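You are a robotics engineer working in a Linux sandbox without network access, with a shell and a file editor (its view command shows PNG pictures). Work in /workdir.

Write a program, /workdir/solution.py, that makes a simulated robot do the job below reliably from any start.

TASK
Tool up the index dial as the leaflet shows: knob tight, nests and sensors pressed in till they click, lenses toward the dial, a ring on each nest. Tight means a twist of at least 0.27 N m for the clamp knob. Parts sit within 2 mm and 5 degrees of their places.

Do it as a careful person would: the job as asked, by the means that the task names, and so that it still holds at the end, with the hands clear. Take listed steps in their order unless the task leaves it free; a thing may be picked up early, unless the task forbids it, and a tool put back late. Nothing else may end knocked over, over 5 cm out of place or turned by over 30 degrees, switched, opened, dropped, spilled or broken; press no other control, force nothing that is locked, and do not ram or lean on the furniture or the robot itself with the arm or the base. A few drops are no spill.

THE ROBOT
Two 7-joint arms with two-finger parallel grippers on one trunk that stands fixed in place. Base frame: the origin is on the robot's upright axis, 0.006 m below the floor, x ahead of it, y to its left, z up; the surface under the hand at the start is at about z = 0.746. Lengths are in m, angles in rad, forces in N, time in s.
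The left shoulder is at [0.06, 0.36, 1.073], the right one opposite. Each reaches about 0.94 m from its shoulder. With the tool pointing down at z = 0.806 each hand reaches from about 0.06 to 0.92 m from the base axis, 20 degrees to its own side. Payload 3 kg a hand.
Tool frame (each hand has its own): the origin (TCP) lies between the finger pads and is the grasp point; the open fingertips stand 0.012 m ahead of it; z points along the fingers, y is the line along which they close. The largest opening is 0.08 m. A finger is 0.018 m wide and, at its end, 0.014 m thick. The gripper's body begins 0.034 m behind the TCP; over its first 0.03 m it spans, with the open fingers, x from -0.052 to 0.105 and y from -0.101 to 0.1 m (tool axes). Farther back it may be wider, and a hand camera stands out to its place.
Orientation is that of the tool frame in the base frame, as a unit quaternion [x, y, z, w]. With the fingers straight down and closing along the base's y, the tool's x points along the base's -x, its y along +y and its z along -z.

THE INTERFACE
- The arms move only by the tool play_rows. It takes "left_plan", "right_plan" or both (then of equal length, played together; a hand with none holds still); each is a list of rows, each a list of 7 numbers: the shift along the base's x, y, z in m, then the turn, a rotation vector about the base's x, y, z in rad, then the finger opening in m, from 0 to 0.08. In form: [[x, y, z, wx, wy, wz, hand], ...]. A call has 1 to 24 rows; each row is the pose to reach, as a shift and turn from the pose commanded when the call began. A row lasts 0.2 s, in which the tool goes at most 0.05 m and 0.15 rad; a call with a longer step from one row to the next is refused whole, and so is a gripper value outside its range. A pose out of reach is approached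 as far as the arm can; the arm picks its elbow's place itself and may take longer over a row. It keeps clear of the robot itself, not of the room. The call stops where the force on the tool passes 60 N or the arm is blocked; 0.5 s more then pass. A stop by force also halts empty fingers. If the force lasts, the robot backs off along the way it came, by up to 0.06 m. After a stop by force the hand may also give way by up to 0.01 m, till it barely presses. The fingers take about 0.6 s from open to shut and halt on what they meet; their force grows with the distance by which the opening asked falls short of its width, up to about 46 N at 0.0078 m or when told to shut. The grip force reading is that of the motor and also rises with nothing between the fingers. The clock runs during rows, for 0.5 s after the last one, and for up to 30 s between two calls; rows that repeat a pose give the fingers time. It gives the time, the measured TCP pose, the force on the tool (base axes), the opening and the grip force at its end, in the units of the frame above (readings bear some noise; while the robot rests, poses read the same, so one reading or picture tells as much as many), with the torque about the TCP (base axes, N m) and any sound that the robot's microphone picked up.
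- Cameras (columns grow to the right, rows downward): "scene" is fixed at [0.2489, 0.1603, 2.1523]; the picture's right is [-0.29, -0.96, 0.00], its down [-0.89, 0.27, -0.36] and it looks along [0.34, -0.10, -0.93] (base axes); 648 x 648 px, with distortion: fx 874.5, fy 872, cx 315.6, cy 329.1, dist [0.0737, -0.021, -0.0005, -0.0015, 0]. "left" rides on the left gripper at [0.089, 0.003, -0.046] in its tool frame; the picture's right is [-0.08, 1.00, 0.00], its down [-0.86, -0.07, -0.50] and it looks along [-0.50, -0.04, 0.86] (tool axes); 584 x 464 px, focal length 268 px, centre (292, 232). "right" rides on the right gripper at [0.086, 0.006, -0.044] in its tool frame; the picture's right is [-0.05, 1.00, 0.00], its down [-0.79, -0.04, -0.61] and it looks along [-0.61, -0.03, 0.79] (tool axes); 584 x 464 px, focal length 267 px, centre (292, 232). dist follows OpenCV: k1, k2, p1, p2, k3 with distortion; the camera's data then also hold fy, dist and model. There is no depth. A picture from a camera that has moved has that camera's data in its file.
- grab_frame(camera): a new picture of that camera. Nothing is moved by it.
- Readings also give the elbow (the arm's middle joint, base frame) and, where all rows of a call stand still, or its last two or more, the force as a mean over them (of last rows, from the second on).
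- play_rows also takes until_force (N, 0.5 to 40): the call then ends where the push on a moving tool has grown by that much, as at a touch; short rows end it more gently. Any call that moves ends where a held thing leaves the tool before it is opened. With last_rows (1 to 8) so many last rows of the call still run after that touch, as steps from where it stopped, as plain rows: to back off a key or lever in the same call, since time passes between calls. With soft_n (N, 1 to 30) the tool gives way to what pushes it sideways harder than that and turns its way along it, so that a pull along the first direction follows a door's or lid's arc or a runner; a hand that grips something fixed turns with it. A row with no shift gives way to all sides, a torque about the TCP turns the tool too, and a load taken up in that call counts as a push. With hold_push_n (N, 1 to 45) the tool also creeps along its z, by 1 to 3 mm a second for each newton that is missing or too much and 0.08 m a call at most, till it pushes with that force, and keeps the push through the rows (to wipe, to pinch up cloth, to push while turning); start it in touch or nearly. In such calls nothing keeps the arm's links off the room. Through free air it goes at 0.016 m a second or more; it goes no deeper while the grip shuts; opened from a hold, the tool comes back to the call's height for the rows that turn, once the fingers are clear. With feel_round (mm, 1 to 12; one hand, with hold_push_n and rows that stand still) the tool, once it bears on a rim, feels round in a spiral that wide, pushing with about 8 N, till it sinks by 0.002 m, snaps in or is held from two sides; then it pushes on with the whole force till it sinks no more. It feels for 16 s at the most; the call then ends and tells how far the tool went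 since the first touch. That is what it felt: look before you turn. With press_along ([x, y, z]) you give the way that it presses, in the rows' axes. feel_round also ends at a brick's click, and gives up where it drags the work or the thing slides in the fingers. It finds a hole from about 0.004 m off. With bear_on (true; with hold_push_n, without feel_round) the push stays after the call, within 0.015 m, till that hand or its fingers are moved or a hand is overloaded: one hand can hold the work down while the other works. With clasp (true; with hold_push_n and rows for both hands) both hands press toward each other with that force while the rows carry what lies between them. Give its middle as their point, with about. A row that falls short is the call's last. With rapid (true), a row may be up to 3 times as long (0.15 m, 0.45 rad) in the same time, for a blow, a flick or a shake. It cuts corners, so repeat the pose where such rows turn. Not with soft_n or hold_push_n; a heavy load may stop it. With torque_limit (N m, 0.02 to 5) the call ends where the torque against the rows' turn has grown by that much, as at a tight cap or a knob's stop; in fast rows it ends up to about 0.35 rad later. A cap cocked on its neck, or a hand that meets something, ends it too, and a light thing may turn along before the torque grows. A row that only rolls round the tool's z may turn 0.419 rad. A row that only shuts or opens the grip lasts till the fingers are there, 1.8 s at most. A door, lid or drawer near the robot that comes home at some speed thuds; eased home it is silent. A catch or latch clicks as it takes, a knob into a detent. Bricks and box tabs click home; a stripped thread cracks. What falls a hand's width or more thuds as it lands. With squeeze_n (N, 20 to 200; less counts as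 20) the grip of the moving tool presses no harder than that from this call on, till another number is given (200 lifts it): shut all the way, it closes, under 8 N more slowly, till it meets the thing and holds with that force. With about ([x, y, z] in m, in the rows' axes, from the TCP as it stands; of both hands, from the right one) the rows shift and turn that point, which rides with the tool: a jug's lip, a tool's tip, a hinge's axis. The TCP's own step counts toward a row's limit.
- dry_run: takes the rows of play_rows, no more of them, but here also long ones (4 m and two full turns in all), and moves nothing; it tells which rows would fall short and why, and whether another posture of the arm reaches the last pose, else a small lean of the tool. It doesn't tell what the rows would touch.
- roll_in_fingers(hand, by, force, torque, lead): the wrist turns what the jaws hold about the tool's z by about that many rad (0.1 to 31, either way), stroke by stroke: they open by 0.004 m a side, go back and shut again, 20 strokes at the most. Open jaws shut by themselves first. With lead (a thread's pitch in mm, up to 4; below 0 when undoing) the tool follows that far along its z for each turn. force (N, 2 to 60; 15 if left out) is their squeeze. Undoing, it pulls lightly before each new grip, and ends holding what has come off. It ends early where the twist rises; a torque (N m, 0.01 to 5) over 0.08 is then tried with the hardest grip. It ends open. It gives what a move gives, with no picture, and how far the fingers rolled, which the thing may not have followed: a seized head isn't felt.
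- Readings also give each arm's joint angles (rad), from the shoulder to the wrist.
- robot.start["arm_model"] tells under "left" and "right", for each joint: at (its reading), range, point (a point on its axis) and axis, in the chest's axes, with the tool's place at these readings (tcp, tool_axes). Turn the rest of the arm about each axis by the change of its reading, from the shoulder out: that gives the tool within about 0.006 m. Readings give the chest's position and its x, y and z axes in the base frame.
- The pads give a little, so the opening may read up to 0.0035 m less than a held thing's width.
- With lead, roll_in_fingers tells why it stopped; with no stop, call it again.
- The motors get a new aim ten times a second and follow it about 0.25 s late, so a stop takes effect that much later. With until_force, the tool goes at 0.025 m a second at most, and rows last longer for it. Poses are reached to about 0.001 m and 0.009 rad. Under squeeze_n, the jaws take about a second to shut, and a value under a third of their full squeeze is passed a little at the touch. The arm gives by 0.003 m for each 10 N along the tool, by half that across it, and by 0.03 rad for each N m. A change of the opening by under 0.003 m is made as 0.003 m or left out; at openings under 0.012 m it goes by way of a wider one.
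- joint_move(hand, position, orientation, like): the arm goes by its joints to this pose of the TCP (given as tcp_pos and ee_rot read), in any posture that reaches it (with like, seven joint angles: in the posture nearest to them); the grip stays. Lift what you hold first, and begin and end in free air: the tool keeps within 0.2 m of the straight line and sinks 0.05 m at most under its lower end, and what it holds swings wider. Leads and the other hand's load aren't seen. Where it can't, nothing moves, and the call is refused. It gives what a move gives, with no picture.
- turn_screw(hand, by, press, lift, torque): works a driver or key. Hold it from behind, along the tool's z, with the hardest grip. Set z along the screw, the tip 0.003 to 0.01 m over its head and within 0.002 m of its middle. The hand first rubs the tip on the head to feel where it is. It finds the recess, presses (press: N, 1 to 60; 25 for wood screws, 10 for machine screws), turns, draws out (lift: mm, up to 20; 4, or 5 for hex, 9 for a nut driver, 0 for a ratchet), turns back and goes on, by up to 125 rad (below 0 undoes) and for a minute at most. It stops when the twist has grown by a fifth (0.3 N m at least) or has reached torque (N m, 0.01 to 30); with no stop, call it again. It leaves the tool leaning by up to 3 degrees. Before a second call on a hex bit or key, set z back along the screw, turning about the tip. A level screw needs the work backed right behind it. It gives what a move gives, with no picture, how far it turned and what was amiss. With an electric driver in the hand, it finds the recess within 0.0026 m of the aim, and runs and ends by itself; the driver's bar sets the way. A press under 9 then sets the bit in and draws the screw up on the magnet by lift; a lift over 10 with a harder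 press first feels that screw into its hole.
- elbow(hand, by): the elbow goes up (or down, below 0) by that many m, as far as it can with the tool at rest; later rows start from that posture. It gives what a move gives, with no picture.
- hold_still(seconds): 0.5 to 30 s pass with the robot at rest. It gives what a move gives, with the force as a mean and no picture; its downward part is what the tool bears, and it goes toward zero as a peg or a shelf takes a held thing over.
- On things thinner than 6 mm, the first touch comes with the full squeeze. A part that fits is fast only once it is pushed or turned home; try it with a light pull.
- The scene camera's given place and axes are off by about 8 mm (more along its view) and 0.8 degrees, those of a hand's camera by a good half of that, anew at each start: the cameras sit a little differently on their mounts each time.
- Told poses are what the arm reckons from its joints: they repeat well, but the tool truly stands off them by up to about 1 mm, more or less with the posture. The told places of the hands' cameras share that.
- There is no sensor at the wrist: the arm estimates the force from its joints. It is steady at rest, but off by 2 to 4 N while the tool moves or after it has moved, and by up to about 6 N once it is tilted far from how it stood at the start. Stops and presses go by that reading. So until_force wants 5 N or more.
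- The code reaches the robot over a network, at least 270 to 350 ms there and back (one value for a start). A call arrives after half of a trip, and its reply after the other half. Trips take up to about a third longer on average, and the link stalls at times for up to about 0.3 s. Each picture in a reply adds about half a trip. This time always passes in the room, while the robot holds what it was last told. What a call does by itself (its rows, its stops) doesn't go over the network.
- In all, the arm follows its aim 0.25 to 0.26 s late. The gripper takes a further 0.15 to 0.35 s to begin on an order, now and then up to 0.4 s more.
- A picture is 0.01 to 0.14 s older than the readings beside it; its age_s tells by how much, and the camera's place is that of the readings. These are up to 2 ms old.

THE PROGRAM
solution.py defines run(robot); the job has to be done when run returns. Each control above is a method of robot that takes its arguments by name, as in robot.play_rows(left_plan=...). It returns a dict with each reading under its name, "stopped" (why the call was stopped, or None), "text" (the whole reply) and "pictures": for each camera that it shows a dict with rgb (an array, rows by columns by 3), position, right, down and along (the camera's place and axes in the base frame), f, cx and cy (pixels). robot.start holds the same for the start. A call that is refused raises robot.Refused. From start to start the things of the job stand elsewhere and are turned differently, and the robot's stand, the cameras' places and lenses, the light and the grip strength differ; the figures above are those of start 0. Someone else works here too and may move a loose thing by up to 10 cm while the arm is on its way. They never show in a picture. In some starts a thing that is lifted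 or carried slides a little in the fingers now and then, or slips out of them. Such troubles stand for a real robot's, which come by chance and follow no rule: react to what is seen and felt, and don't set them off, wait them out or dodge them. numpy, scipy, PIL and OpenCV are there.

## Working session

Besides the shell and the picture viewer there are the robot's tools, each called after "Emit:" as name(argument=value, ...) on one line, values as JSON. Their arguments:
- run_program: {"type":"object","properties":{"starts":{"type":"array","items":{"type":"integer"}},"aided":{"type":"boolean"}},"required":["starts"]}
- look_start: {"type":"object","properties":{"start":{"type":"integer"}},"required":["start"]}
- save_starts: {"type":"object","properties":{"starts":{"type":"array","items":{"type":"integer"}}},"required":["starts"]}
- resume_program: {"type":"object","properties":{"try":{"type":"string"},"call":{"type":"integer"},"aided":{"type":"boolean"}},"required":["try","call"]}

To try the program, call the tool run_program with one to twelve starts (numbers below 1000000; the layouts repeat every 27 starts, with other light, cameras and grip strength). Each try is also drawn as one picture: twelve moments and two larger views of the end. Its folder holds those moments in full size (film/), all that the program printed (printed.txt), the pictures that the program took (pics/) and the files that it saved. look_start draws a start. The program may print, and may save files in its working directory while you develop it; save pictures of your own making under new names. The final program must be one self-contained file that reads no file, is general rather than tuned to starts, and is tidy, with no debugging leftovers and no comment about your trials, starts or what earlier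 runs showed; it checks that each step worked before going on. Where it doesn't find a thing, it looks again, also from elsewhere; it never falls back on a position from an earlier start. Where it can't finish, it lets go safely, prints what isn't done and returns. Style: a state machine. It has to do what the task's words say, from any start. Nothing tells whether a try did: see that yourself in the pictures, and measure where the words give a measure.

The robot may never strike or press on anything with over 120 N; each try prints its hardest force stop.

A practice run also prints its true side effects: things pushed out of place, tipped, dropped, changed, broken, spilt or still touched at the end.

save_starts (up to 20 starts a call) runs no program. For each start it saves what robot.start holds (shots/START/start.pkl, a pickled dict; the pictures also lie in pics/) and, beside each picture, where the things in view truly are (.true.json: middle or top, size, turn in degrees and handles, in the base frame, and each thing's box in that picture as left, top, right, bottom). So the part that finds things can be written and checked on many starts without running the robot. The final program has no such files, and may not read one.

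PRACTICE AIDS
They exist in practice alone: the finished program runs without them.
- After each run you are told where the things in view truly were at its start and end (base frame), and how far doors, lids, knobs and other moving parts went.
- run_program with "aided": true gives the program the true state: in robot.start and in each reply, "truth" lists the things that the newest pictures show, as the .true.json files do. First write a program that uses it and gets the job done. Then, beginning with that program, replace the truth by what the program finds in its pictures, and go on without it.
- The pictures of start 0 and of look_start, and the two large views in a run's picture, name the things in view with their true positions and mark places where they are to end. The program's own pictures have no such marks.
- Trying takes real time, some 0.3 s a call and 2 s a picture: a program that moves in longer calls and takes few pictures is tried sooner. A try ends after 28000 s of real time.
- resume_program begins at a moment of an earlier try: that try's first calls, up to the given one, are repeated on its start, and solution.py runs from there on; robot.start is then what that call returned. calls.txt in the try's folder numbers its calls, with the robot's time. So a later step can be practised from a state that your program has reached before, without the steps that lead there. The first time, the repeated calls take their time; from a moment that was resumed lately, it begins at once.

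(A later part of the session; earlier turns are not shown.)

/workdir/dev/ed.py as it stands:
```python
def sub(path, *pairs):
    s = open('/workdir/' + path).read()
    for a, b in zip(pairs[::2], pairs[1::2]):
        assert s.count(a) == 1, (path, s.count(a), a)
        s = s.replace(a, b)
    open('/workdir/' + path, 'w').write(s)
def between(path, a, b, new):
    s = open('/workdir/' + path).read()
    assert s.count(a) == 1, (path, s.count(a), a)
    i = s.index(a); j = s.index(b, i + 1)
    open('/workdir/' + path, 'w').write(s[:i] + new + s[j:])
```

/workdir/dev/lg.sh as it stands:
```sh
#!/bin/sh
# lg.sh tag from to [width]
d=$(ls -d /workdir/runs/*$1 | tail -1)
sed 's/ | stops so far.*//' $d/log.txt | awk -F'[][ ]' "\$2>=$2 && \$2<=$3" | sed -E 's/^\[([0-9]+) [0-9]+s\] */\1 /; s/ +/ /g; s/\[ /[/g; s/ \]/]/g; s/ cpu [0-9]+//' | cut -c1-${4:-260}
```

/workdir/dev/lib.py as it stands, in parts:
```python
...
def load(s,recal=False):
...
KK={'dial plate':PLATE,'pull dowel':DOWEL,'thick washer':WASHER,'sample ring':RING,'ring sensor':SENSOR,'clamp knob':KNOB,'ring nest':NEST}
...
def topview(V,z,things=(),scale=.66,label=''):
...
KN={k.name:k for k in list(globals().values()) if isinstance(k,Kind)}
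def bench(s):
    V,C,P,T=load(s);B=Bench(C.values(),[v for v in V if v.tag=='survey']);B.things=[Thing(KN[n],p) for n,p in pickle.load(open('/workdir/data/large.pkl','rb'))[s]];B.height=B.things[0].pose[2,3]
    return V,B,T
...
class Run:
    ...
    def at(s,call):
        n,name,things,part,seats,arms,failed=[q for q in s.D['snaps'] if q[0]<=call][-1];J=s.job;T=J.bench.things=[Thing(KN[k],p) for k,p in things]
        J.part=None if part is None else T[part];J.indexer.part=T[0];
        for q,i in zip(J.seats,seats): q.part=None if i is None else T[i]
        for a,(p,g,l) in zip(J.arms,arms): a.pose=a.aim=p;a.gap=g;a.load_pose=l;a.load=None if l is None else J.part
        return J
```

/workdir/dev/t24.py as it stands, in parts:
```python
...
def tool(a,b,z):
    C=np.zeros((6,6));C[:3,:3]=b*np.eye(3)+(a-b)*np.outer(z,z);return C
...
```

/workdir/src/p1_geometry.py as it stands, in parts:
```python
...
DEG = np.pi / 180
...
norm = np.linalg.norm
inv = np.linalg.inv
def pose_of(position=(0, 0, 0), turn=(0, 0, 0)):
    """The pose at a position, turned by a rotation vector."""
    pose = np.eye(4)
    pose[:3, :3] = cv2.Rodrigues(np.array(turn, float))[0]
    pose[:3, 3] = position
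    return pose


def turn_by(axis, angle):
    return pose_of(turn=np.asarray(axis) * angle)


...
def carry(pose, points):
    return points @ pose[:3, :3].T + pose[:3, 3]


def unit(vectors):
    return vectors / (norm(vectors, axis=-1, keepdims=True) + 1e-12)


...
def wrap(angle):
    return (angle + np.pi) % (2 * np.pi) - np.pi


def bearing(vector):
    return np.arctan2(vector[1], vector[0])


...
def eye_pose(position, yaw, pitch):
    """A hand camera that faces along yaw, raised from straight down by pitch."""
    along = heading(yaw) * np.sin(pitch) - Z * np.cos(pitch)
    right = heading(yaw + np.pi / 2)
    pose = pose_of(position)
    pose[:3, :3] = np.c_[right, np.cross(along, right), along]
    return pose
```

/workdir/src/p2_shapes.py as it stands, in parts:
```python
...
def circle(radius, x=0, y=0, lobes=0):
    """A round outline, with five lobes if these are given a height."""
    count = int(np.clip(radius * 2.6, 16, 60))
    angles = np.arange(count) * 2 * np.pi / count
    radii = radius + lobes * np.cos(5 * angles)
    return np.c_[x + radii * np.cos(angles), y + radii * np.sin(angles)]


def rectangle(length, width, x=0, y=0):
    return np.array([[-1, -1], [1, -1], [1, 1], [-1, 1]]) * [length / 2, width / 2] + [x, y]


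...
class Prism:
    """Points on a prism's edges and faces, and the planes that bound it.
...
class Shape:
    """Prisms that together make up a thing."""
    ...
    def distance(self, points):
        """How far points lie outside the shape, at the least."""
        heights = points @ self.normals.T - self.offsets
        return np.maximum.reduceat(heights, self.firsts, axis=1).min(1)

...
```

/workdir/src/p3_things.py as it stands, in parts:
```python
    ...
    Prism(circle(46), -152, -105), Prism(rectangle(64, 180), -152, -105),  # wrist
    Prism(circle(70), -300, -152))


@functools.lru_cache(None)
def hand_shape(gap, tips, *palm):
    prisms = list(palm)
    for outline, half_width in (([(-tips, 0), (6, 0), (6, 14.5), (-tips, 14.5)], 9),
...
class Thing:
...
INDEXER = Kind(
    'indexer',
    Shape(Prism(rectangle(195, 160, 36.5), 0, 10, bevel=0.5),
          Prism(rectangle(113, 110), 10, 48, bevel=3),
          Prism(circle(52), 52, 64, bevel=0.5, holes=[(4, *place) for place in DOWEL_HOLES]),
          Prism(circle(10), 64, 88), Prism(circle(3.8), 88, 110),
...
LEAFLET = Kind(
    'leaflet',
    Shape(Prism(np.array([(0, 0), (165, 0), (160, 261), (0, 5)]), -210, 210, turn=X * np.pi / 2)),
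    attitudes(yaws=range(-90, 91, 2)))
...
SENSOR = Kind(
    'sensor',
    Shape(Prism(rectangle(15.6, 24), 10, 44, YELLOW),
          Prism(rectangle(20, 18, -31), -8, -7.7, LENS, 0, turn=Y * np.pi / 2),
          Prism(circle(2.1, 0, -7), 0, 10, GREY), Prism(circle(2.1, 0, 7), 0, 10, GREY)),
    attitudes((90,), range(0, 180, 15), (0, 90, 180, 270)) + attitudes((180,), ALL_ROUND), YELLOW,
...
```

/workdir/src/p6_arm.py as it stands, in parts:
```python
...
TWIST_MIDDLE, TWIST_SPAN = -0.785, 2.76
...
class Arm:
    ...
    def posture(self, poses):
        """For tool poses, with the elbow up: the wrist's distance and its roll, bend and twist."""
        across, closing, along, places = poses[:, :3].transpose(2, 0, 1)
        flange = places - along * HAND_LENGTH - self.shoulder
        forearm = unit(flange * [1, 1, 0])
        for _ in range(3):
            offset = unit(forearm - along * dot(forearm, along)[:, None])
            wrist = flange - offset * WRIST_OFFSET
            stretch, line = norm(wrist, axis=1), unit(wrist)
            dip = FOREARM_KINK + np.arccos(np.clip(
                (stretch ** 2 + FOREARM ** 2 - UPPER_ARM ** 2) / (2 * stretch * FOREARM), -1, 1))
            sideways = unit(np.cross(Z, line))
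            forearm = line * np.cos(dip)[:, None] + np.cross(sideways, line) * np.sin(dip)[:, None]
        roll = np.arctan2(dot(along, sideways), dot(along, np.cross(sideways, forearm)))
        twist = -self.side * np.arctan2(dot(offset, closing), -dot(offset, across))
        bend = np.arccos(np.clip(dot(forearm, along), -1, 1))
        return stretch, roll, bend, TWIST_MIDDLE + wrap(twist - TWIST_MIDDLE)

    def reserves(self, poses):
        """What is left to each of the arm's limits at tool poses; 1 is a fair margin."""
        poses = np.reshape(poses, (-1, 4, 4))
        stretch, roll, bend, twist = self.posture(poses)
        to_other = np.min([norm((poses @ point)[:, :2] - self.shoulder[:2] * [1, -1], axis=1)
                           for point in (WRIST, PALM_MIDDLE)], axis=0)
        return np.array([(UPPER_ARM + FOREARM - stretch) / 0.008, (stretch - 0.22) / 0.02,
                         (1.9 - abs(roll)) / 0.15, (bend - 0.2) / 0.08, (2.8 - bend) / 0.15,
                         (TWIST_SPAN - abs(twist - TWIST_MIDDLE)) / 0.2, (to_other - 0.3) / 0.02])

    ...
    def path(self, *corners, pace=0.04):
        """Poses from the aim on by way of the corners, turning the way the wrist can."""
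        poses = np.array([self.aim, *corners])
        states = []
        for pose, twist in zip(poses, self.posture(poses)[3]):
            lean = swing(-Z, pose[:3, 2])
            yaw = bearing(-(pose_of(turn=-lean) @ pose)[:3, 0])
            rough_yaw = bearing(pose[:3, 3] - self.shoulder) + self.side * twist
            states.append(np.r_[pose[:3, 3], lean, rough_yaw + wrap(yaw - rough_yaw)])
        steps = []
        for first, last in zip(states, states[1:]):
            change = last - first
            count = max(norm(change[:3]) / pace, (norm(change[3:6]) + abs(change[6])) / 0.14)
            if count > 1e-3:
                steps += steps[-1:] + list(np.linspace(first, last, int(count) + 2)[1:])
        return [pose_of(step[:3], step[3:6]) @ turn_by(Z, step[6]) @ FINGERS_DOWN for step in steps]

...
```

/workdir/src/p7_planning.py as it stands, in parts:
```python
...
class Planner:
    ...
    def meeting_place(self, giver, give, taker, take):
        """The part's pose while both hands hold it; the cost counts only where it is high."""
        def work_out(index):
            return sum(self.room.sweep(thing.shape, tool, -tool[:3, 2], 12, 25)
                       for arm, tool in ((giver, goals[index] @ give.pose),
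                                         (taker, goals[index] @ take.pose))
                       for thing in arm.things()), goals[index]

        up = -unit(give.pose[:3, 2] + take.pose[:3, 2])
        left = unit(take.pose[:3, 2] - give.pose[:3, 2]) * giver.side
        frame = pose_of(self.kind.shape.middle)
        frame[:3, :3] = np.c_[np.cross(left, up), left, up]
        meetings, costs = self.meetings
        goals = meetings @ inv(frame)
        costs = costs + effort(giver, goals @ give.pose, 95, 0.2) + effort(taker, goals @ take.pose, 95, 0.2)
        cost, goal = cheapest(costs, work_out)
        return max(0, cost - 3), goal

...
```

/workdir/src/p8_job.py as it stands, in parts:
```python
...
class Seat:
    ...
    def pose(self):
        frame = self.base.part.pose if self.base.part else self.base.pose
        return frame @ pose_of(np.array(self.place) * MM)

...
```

View /workdir/start0/pics/000_scene.png

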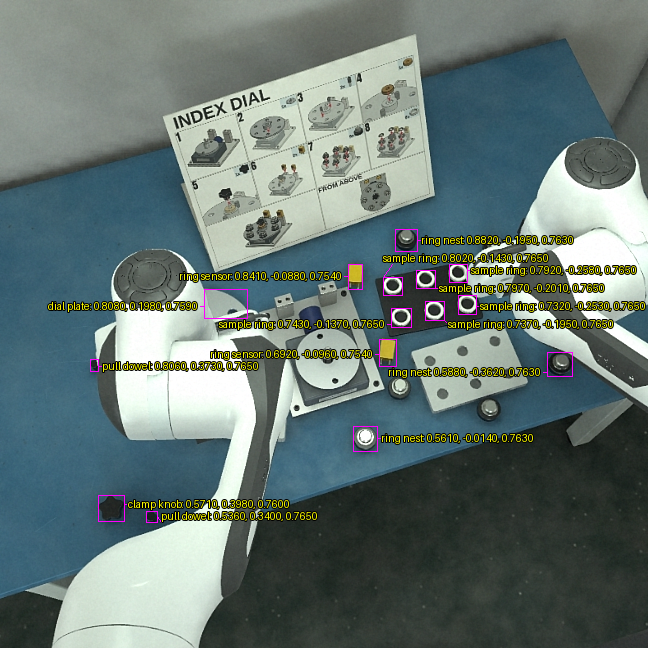

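```bash
cd /workdir; dev/lg.sh 015_start55 109 150 240 | head -40; cat runs/015_start55/printed.txt | head -20; ls runs/015_start55; dev/lg.sh 015_start57 235 275 220
```

```text
109 confirm_part sensor v[29] share 0.63 col 0.86 moved [0.1 0.6 -0.1] [-0. 0. 0.3] est-true [-0.9 0.6 0.1] tilt 90.0/90
109 == choose sensor
109 dial plate at [757.9 204.7 752.2] tilt 0: left insert w44 c0.1 tcp [0. 0. 23.] lean 0,0 open 64 to [662.2 -18.5 803.3]
109 == pick dial plate
112 confirm_part dial plate v[30] share 0.70 col 0.96 moved [0.2 0.3 -0.6] [-0.1 -0.3 0.1] est-true [-0.9 1. -0.4] tilt 0.3/0
114 feel_to False lag [-0.4 -0.3 -0.2] F [0.5 -1.5 2.2] gap 63.6
115 confirm_part dial plate v[31] share 0.63 col 0.89 moved [-0. 0.1 -0.2] [-0. 0.1 0.1] est-true [-1. 1.1 -0.6] tilt 0.2/0
116 grip lag [-0.3 0.1 -0.1] F [-0.2 -0.7 1.4] gap 43.5
117 feel_to False lag [-0.5 -0.1 -0.6] F [-0.6 -0.9 -3.3] gap 43.5
118 == insert dial plate
120 refit_load dial plate v[32] share 0.59 col 0.90 moved [0.3 0.2 0.2] [0.1 0.1 -0.3] est-true [0. 0.4 -0.3] tilt 0.2/0
120 load best 0.70 off plan [0.3 0.4] est-true [0. 0.4 -0.3] tilt 0.2/0
120 base_shift indexer v[32] share 0.60 col 0.00 moved [-0.1 -0.4 -0.1] [-0. 0. 0.] 
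122 feel_to True rel [0.4 -0.2 -0.5] lag [0.6 0.3 0.] F [1.7 0.4 -0.7] gap 43.5
125 push_down rel [0.5 -0.3 -0.8] lag [0.6 0.2 0.] F [-0.5 1.8 1.2] gap 43.5 25.5(3,1,9) 25.3(2,2,19) 25.3(-0,2,1)
127 == check dial plate
134 base_shift indexer v[33, 34, 35] share 0.56 col 0.00 moved [-0.2 0.1 -0.2] [0. 0. -0.1] 
134 is_seated dial plate v[33, 34, 35] share 0.63 col 0.98 moved [-0. -0.2 -0.2] [-0.1 -0. -1.1] est-true [-0.1 1.5 -0.2] tilt 0.1/0
134 is_seated dial plate v[33, 34, 35] share 0.62 col 0.98 moved [0. -0.1 -3.7] [0. -0. -1.1] est-true [-0. 1.6 0.4] tilt 0.0/0
134 is_seated dial plate v[33, 34, 35] share 0.19 col 0.93 moved [0.5 -0.3 -2.9] [-1.7 -1. 1.7] est-true [0.5 1.4 5.2] tilt 2.0/0
134 check dial plate v[33, 34, 35] share 0.63 col 0.98 moved [-0.7 0.3 0.3] [0. -0.2 -1.1] est-true [-0. 1.4 -0.3] tilt 0.1/0
134 !! TROUBLE Trouble('the dowel holes do not line up')
134 == recover dial plate
136 == search dial plate
138 elbow left [0.2 0.9 0.5 1.2 -0.3 1.3 -2.9] [0.3 0.9 0.3 1.2 -0.2 1.2 -2.9]
143 elbow left [1.2 0.5 -0.5 1.8 -0.2 0.7 1.2] [1. 0.5 -0.3 1.8 -0.3 0.8 1.3]
147 elbow left [0.2 1. 0.5 1. -0.3 1.4 -2.9] [0.3 0.9 0.4 1. -0.2 1.4 -2.9]
Trouble in "pick": the nest is not where it was
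Trouble in "check": the dowel holes do not line up
Trouble in "choose": no dial plate was found
Trouble in "choose": no dial plate was found
Trouble in "choose": no dial plate was found
Trouble in "choose": no dial plate was found
Trouble in "choose": no dial plate was found
Trouble in "choose": no dial plate was found
Trouble in "choose": no dial plate was found
Trouble in "choose": no dial plate was found
Not fitted: 1 x dial plate, 2 x dowel, 1 x washer, 1 x knob, 2 x sensor, 6 x nest, 6 x ring
calls.txt
dump.pkl
film
film.png
log.txt
pics
printed.txt
solution.py
235 confirm_part dial plate v[64] share 0.70 col 0.94 moved [-0.1 -0.1 0.7] [-0.1 -0.2 0.1] est-true [0.6 -0. 0.6] tilt 0.3/0
237 feel_to False lag [-0.2 0. 0.2] F [-0.7 -1.8 3.] gap 64.1
238 confirm_part dial plate v[65] share 0.65 col 0.93 moved [0.1 0.3 0.1] [0.1 -0. 0.] est-true [0.7 0.3 0.7] tilt 0.2/0
239 grip lag [-0. 0.7 0.1] F [-1.2 0.2 1.6] gap 43.6
240 feel_to False lag [-0.1 0.5 0.1] F [-0.8 -2.7 -8.3] gap 43.6
241 == insert dial plate
243 refit_load dial plate v[66] share 0.60 col 0.90 moved [-0.1 0.3 -0.1] [-0.1 0. 0.] est-true [0. -0.2 0.9] tilt 0.2/0
243 load best 0.72 off plan [0.2 0.4] est-true [0. -0.2 0.9] tilt 0.2/0
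243 base_shift indexer v[66] share 0.00 col 0.00 moved [0. 0. 0.] [0. 0. 0.] 
245 feel_to True rel [0.4 -0.1 -0.4] lag [0.4 -0. 0.] F [-0.2 -2.3 -5.2] gap 43.6
248 push_down rel [-0.6 0.4 -0.5] lag [-0.6 0. 0.] F [3.2 -0.4 -6.8] gap 43.6 22.5(-1,1,5) 22.4(0,1,14) 22.4(3,-0,-7)
250 == check dial plate
257 base_shift indexer v[67, 68, 69] share 0.60 col 0.00 moved [0.1 0. 0.4] [0. -0. 0.1] 
257 is_seated dial plate v[67, 68, 69] share 0.66 col 0.98 moved [0.2 -0. -0.1] [-0. 0. 0.9] est-true [-0.1 -0.4 1.] tilt 0.0/0
257 is_seated dial plate v[67, 68, 69] share 0.66 col 0.98 moved [0.2 0.1 -3.7] [0. -0. 0.9] est-true [-0.1 -0.4 1.4] tilt 0.0/0
257 is_seated dial plate v[67, 68, 69] share 0.25 col 0.92 moved [0.1 0.3 -2.8] [-3.2 0.5 -0.2] est-true [-0.2 -0.1 6.4] tilt 3.3/0
257 check dial plate v[67, 68, 69] share 0.66 col 0.98 moved [0.9 -0.4 0.7] [-0.2 -0. 1.2] est-true [-0.1 -0.5 1.] tilt 0.0/0
257 == choose
257 dowel at [642.2 227.2 753.9] tilt 0: left insert w14 c0.1 tcp [0. 0. 33.] lean 0,0 open 34 to [708.6 48.2 789.8]
257 == pick dowel
259 elbow left [-0. 0.8 0.6 1.4 -0.6 1.1 -2.7] [0.2 0.7 0.3 1.5 -0.3 1. -2.9]
261 confirm_part dowel v[70] share 0.57 col 0.98 moved [0. -0.9 0.1] [-0. 0. 0.] est-true [0.2 -0.7 -0.1] tilt 0.0/0
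263 feel_to False lag [0.1 -0.5 0.1] F [0.5 -1.5 0.7] gap 33.5
264 confirm_part dowel v[71] share 0.45 col 0.98 moved [0.3 -0.5 0.2] [0. 0. 0.] est-true [0.5 -1.2 0.1] tilt 0.0/0
265 grip lag [0.1 0.2 0.4] F [1.8 -0.8 0.8] gap 13.1
266 feel_to False lag [-0.2 0.4 -0.] F [1.5 1.1 -0.2] gap 13.1
267 == insert dowel
269 refit_load dowel v[72] share 0.57 col 0.97 moved [-0.1 -0.2 0.2] [0. 0.1 0.] est-true [1.4 -0.9 -0.3] tilt 0.1/0
269 load best 0.69 off plan [0.8 0.2] est-true [1.4 -0.9 -0.3] tilt 0.1/0
269 base_shift dial plate v[72] share 0.58 col 0.95 moved [0.1 -0.2 0.] [0. -0. 0.1] est-true [-0.3 -0.5 0.8] tilt 0.0/0
271 feel_to True rel [0.9 -0. 12.3] lag [0.7 -0. -0.] F [0.8 -1.2 -3.7] gap 13.1
```

```bash
cd /workdir; dev/lg.sh 015_start57 271 420 200 | grep -E "base_shift dial|push_down|TROUBLE|==" | head -50; grep -n -i "lean\|forearm" runs/015_start57/log.txt | grep -v " tcp " | cut -c1-400
```

```text
291 push_down rel [1.6 -1.1 -0.4] lag [0.1 -1.2 0.] F [0.9 -1.8 -0.3] gap 13.1 35.1(4,-2,6) 35.0(1,-3,11) 34.4(2,-2,13) 32.7(1,-1,16) 32.6(-1,0,20) 31.1(3,-4,21) 31.0(2,-3,24) 30.5(1,-3,25) 30.4(2,-3,
293 == press dowel
308 push_down rel [-1.1 1. 50.1] lag [-0.1 1. 0.] F [-0.4 0.8 -0.4] gap 0.0 40.0(-1,-1,8) 40.0(-2,-0,16) 40.0(0,-0,23) 40.0(-2,-0,30) 39.9(-2,0,36) 39.9(-2,1,42) 39.9(-3,-0,48) 39.9(-3,-0,48) 39.9(-3,
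309 == check dowel
310 base_shift dial plate v[73] share 0.62 col 0.97 moved [-0.2 -0.2 0.1] [-0. -0. 0.2] est-true [0.4 -0.6 0.9] tilt 0.0/0
310 == choose
310 == pick dowel
319 == insert dowel
322 base_shift dial plate v[76] share 0.66 col 0.98 moved [-0.1 -0.1 0.7] [-0. 0. -0.2] est-true [0.5 -0.5 1.5] tilt 0.0/0
327 push_down rel [-0.7 0.2 11.7] lag [-0.5 0.3 0.] F [-0.5 0.6 2.7] gap 12.8 46.4(-1,-0,10) 41.8(2,-1,11) 41.8(-0,1,3)
333 push_down rel [-0.4 1.3 -2.7] lag [-0.7 1.5 0.] F [-3.7 1.6 0.8] gap 13.0 41.0(-1,-1,13) 38.8(0,-1,16) 38.7(-2,1,24) 36.7(-2,0,32) 27.4(6,-4,23) 27.4(-4,2,1)
335 == press dowel
347 push_down rel [-0.2 0.2 50.] lag [-0.1 -0.1 0.1] F [0. -2.2 0.7] gap 0.0 39.8(2,-1,9) 39.7(2,-1,18) 39.7(0,1,26) 39.7(-0,-0,33) 39.7(-1,1,41) 39.7(-1,-1,47) 39.7(1,-1,49) 39.8(0,-2,1)
348 == check dowel
349 base_shift dial plate v[77] share 0.58 col 0.93 moved [-0.4 0. 0.1] [0. -0. -0.2] est-true [0.2 -0.4 0.8] tilt 0.0/0
349 == choose
349 == pick washer
358 == insert washer
360 base_shift dial plate v[80] share 0.60 col 0.95 moved [-0.4 0.2 -0.2] [-0. -0. -0.3] est-true [0.2 -0.1 0.6] tilt 0.0/0
365 push_down rel [-0.1 0.4 -0.2] lag [-0.2 0.3 -0.1] F [-0.8 -0.6 1.] gap 32.6 42.0(2,-2,11) 42.0(-2,-0,19) 41.9(-1,-1,1)
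367 == check washer
368 base_shift dial plate v[81] share 0.58 col 0.97 moved [-0.6 -0.1 0.1] [-0. -0. -0.] est-true [0. -0.5 0.9] tilt 0.0/0
368 == choose
368 == pick knob
380 == insert knob
383 base_shift dial plate v[84] share 0.59 col 0.96 moved [-0.1 -0.2 -0.6] [0. -0. -0.1] est-true [0.5 -0.6 0.2] tilt 0.0/0
387 push_down rel [0.1 -0.9 6.8] lag [0.2 -0.6 0.] F [0.8 -1.5 -0.2] gap 37.3 66.7(0,-3,8) 66.7(1,-2,-0)
387 == tighten knob
392 == check knob
393 base_shift dial plate v[85] share 0.62 col 0.98 moved [-0.1 -0. -0.5] [-0. -0. 0.1] est-true [0.5 -0.4 0.3] tilt 0.0/0
393 == choose
393 == pick sensor
402 == hand_over sensor
416 == choose sensor
416 == insert sensor
22:[65 188s]    >> play_rows the left forearm leant on something, up to 39 N | stopped in row 15 (left hand): the arm was blocked (forearm on something outside); the commanded pose is now the measured one
23:[65 188s] !! TROUBLE Trouble('the left arm was stopped in row 15 (left hand): the arm was blocked (forearm on something outside); the commanded pose is now the measured one')
33:[88 252s]    >> play_rows the left forearm leant on something, up to 19 N | stopped in row 16 (left hand): the arm was blocked; the commanded pose is now the measured one
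```

```bash
cd /workdir/dev; cat > t28.py <<'E'
from lib import *
for s in (54,55,57,59,74,80):
    R=Run(f'015_start{s}');J=R.at(10000);I=J.indexer.part
    y=[]
    for v in R.D['views']:
        d={t['name']:t for t in v[7]}
        if 'dial plate' in d: 
            q=(d['dial plate']['yaw'],tuple(d['dial plate']['centre']))
            if not y or y[-1][1]!=q: y.append((v[0],q))
    print(s,'indexer est yaw %.2f'%(bearing(I.pose[:3,0])/DEG),I.pose[:3,3]*1000,[ (t['name'],t['yaw']) for t in R.D['start']['truth'] if t['name'] not in KK]);print('   ',y[-8:])
E
python t28.py; cd ..; dev/lg.sh 015_start57 44 100 200
```

```text
54 indexer est yaw 0.65 [693.1    8.63 745.7 ] []
    [(3, (-4.0, (0.808, 0.199, 0.759))), (90, (-89.0, (0.693, 0.007, 0.882))), (98, (-90.0, (0.694, 0.008, 0.823)))]
55 indexer est yaw 3.62 [662.12 -18.67 739.29] []
    [(3, (177.0, (0.759, 0.204, 0.752))), (120, (93.0, (0.662, -0.019, 0.875))), (129, (93.0, (0.662, -0.02, 0.816)))]
57 indexer est yaw -0.13 [668.6   47.62 735.79] []
    [(3, (-80.0, (0.769, 0.296, 0.748))), (243, (-90.0, (0.668, 0.048, 0.87))), (252, (-89.0, (0.669, 0.048, 0.812))), (310, (-89.0, (0.668, 0.048, 0.812)))]
59 indexer est yaw -4.47 [449.41 -43.84 730.58] []
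    [(3, (172.0, (0.523, 0.209, 0.744))), (128, (86.0, (0.449, -0.044, 0.866))), (144, (86.0, (0.45, -0.044, 0.808))), (237, (85.0, (0.45, -0.044, 0.808)))]
74 indexer est yaw 4.78 [467.07 -78.84 740.19] []
    [(3, (-105.0, (0.535, 0.13, 0.753))), (97, (-85.0, (0.466, -0.081, 0.873))), (105, (-85.0, (0.467, -0.08, 0.817))), (202, (-86.0, (0.467, -0.08, 0.817)))]
80 indexer est yaw 1.81 [535.07 -42.55 730.81] []
    [(3, (-63.0, (0.595, 0.158, 0.744))), (56, (-88.0, (0.535, -0.041, 0.866))), (72, (-89.0, (0.536, -0.043, 0.808))), (123, (-89.0, (0.535, -0.043, 0.808))), (162, (-88.0, (0.535, -0.043, 0.808)))]
44 confirm_part sensor v[16] share 0.64 col 0.91 moved [0.5 -0.1 0.2] [-0. -0.1 0.] est-true [1.3 -1. 0.2] tilt 90.0/90
46 feel_to True lag [0.2 -0.5 0.] F [-1.8 1. 2.9] gap 68.0
46 !! TROUBLE Trouble('the hand met something on its way to the sensor')
46 == recover sensor
49 == search sensor
55 elbow left [0.6 0.9 -0.4 1.4 0.2 0.6 0.6] [0.6 0.9 -0.3 1.4 0.1 0.6 0.7]
59 stock 24 z 0.7358
59 == choose
59 nest at [862.8 50.4 752.8] tilt 0: left put_down w38 c0.4 tcp [-2.1 -2.1 22.2] lean 30,30 open 58 to [620. 330. 735.8]
59 == pick nest
63 confirm_part nest v[21] share 0.62 col 0.77 moved [-1.1 0.4 0.1] [-0. -0. 0.] est-true [-1.3 -0.2 -0.1] tilt 0.0/0
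65 >> play_rows the left forearm leant on something, up to 39 N | stopped in row 15 (left hand): the arm was blocked (forearm on something outside); the commanded pose is now the measured one
65 !! TROUBLE Trouble('the left arm was stopped in row 15 (left hand): the arm was blocked (forearm on something outside); the commanded pose is now the measured one')
65 == recover nest
68 == search nest
78 elbow right [-0.6 -0.9 -0.4 2.7 -0.3 1.3 -0.7] [-1. -0.8 -0.1 2.7 -0. 1.3 -1.]
80 stock 24 z 0.7358
80 == choose
80 nest at [863. 50.3 752.2] tilt 0: left put_down w39 c0.7 tcp [-0.4 3. 21.2] lean 28,28 open 59 to [635. 390. 735.8]
80 == pick nest
81 elbow right [-0. 1. 0.4 1. -0.1 1.1 -1.1] [0. 1. 0.4 1. -0.1 1.1 -1.1]
86 confirm_part nest v[26] share 0.58 col 0.88 moved [-1.3 0.5 0.1] [-0. -0. 0.] est-true [-1.3 -0.2 -0.7] tilt 0.0/0
88 >> play_rows the left forearm leant on something, up to 19 N | stopped in row 16 (left hand): the arm was blocked; the commanded pose is now the measured one
88 !! TROUBLE Trouble('the left arm was stopped in row 16 (left hand): the arm was blocked; the commanded pose is now the measured one')
88 == recover nest
91 == search nest
98 elbow left [0.8 1. -0.4 1. 0.1 1. 1.2] [0.7 1. -0.3 1. -0. 1. 1.3]
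```

```bash
cd /workdir/dev; cat t27.py; cat > t29.py <<'E'
from lib import *
A=pickle.load(open('../data/all.pkl','rb'))
s=65
V,B,T=bench(s);B.things=[Thing(KN[n],p) for n,p in A[s]]
for t in B.things:
    if t.kind in (SENSOR,INDEXER,LEAFLET): print(t.kind.name,t.middle*1000,t.pose[:3,2],t.pose[:3,0])
im=topview([v for v in V if v.tag!='hover'],B.height,B.things,scale=1.6,label=str(s));Image.fromarray(im[:,100:860]).save('../pics/m.png')
E
python t29.py; grep -h "left the" ../runs/01[1-5]*/log.txt | cut -c1-200
```

```text
from lib import *
R=Run('015_start54');J=R.at(429);print([(t.kind.name,t.middle.round(3).tolist()) for t in J.bench.things if t.kind is NEST])
Q=[q for q in R.D['snaps'] if q[0]>429 and q[1]=='pick'][0];t=R.at(Q[0]).part;print(Q[0],t.middle)
ims=[]
for a,b in((0,40),(431,481),(Q[0]-50,Q[0])):
    J=R.at(b);O=[o for o in J.bench.things if norm(o.middle-t.middle)>.01];V=best_views(R.views(a,b),t.middle,O,7);u=t.at(t.pose)
    print(a,J.bench.belief(u,V,O),fit_pose(u,V,O,(2,2,2,2,2,2)),colour_match(u,V,O),[(i,(p-t.middle)*1e3,J.bench.locate(NEST,p,R.views(a,b),O)[0]) for i,p in enumerate(itertools.islice(J.bench.spots(NEST,R.views(a,b)),100)) if norm(p-t.middle)<.03])
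    ims+=[tile(v,[u],t.middle,.05,200,O) for v in V]
R=Run('015_start80');t=R.at(330).part;ims+=[tile(v,[t],t.middle,.07,200) for v in R.views(320,350)][:7]
sheet(ims,7)
indexer [738.13 -59.62 792.25] [-0.  0.  1.] [1.   0.08 0.  ]
leaflet [1044.9     7.21  870.83] [-0.  0.  1.] [0.98 0.18 0.  ]
sensor [572.07 360.5  744.84] [-0.09  1.    0.  ] [-0. -0.  1.]
sensor [865.05 -16.   745.54] [-0.43 -0.9  -0.  ] [-0.  0.  1.]
[444 1120s]    >> play_rows stopped in row 2 (left hand): the held thing left the tool; the commanded pose is now the measured one
[444 1120s] !! TROUBLE Trouble('the nest left the left hand')
```

View /workdir/pics/m.png

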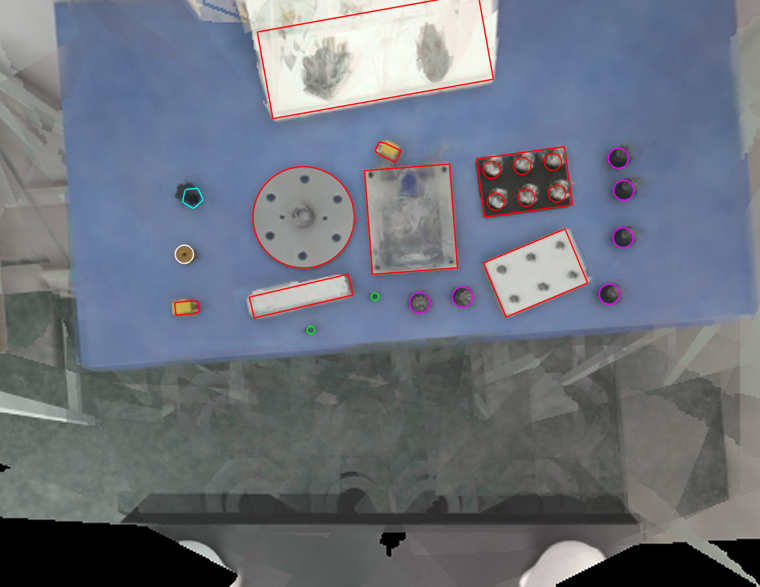

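```bash
cd /workdir/dev; cat > e1.py <<'E'
from ed import *
sub('src/p2_shapes.py',
"""    Prism(circle(70), -300, -152))
""","""    Prism(circle(70), -300, -152))
# The forearm's frame lies in the wrist, with x along the forearm and y to the side where it bulges.
FOREARM_SHAPE = Shape(Prism(circle(54), -56, 112, turn=-X * np.pi / 2),
                      Prism(circle(40), 112, 133, turn=-X * np.pi / 2),
                      Prism(rectangle(260, 170, -130, 30), -40, 40))
""")
sub('src/p6_arm.py',
'''"""For tool poses, with the elbow up: the wrist's distance and its roll, bend and twist."""''',
'''"""For tool poses, with the elbow up: the wrist's place, the forearm's direction,
        and the wrist's roll, bend and twist."""''',
"return stretch, roll, bend, TWIST_MIDDLE + wrap(twist - TWIST_MIDDLE)\n",
'''return wrist, forearm, roll, bend, TWIST_MIDDLE + wrap(twist - TWIST_MIDDLE)

    def forearm_at(self, tool):
        (wrist,), (forearm,), *_ = self.posture(tool[None])
        bulge = unit(np.cross(tool[:3, 2], forearm)) * self.side
        return frame_of(self.shoulder + wrist, forearm, bulge)
''',
"        stretch, roll, bend, twist = self.posture(poses)\n","        wrist, _, roll, bend, twist = self.posture(poses)\n        stretch = norm(wrist, axis=1)\n",
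"self.posture(poses)[3]","self.posture(poses)[-1]")
sub('src/p1_geometry.py',
"def turn_by(",'''def frame_of(position, x_axis, y_axis):
    pose = pose_of(position)
    pose[:3, :3] = np.c_[x_axis, y_axis, np.cross(x_axis, y_axis)]
    return pose


def turn_by(''',
"""    pose = pose_of(position)
    pose[:3, :3] = np.c_[right, np.cross(along, right), along]
    return pose

""","""    return frame_of(position, right, np.cross(along, right))
""")
sub('src/p7_planning.py',
"""        frame = pose_of(self.kind.shape.middle)
        frame[:3, :3] = np.c_[np.cross(left, up), left, up]
""","""        frame = frame_of(self.kind.shape.middle, np.cross(left, up), left)
""")
E
python e1.py; cat > t30.py <<'E'
from lib import *
for s in (57,54,55,59,74,80):
    R=Run(f'015_start{s}');out=[]
    for q in R.D['snaps']:
        J=R.at(q[0])
        for a in J.arms:
            F=a.forearm_at(a.pose);d=[(FOREARM_SHAPE.distance(carry(inv(F),t.points)).min(),t.kind.name) for t in J.bench.things]
            if min(d)[0]<.03: out.append(f"{q[0]} {q[1]} {a.name} {min(d)[0]*1000:.0f} {min(d)[1]}")
    for i,v in enumerate(R.D['views']):
        if v[0]<R.D['snaps'][0][0]: continue
        J=R.at(v[0]);a=J.arms[v[1]=='right'];F=a.forearm_at(v[3]@inv(a.camera.mount));d=[(FOREARM_SHAPE.distance(carry(inv(F),t.points)).min(),t.kind.name) for t in J.bench.things]
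        if min(d)[0]<.03: out.append(f"{v[0]} view {a.name} {min(d)[0]*1000:.0f} {min(d)[1]}")
    print(s,out)
E
python t30.py; grep -n "^6[3-6]\b" ../runs/015_start57/calls.txt | cut -c1-200
```

```text
63:63 181.9 s grab_frame
64:64 183.1 s play_rows
65:65 187.8 s play_rows
66:66 189.6 s hold_stillTraceback (most recent call last):
  File "/workdir/dev/e1.py", line 2, in <module>
    sub('src/p2_shapes.py',
    ~~~^^^^^^^^^^^^^^^^^^^^
    """    Prism(circle(70), -300, -152))
    ^^^^^^^^^^^^^^^^^^^^^^^^^^^^^^^^^^^^^
    ...<4 lines>...
                          Prism(rectangle(260, 170, -130, 30), -40, 40))
                          ^^^^^^^^^^^^^^^^^^^^^^^^^^^^^^^^^^^^^^^^^^^^^^
    """)
    ^^^^
  File "/workdir/dev/ed.py", line 4, in sub
    assert s.count(a) == 1, (path, s.count(a), a)
           ^^^^^^^^^^^^^^^
AssertionError: ('src/p2_shapes.py', 0, '    Prism(circle(70), -300, -152))\n')
Traceback (most recent call last):
  File "/workdir/dev/t30.py", line 7, in <module>
    F=a.forearm_at(a.pose);d=[(FOREARM_SHAPE.distance(carry(inv(F),t.points)).min(),t.kind.name) for t in J.bench.things]
      ^^^^^^^^^^^^
AttributeError: 'Arm' object has no attribute 'forearm_at'
```

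```bash
cd /workdir/dev; sed -i "s#sub('src/p2_shapes.py'#sub('src/p3_things.py'#" e1.py; python e1.py; python t30.py; sed -i 's/((0,40),/((0,50),/' t27.py; python t27.py
```

```text
57 ['65 recover left 9 indexer', '88 recover left 0 indexer', '137 view left -0 indexer', '443 view left 26 knob']
54 ['50 view right 20 indexer']
55 ['50 recover right 22 indexer', '50 view right 21 indexer']
59 []
74 []
80 []
[('nest', [0.693, -0.063, 0.827]), ('nest', [0.631, -0.027, 0.827]), ('nest', [0.631, 0.044, 0.827]), ('nest', [0.755, 0.045, 0.827]), ('nest', [0.693, 0.081, 0.827])]
713 [ 0.63 -0.09  0.76]
0 0.24168853831670867 0.4949344042291848 (array([0.71]), array([0.33], dtype=float32)) [(0, array([ 0.58,  1.16, -9.83]), np.float64(0.2415043915590627)), (13, array([-5.42, 16.16,  6.94]), np.float64(0.08980293124295563))]
431 0.24080445180841878 0.4912190856776325 (array([0.7]), array([0.34], dtype=float32)) [(0, array([-2.42,  1.16, -9.83]), np.float64(0.2419566005763254)), (20, array([-5.42, 22.16, 14.17]), np.float64(0.03833865468029499))]
663 0.23271080856056728 0.49028000360848406 (array([0.74]), array([0.31], dtype=float32)) []
```

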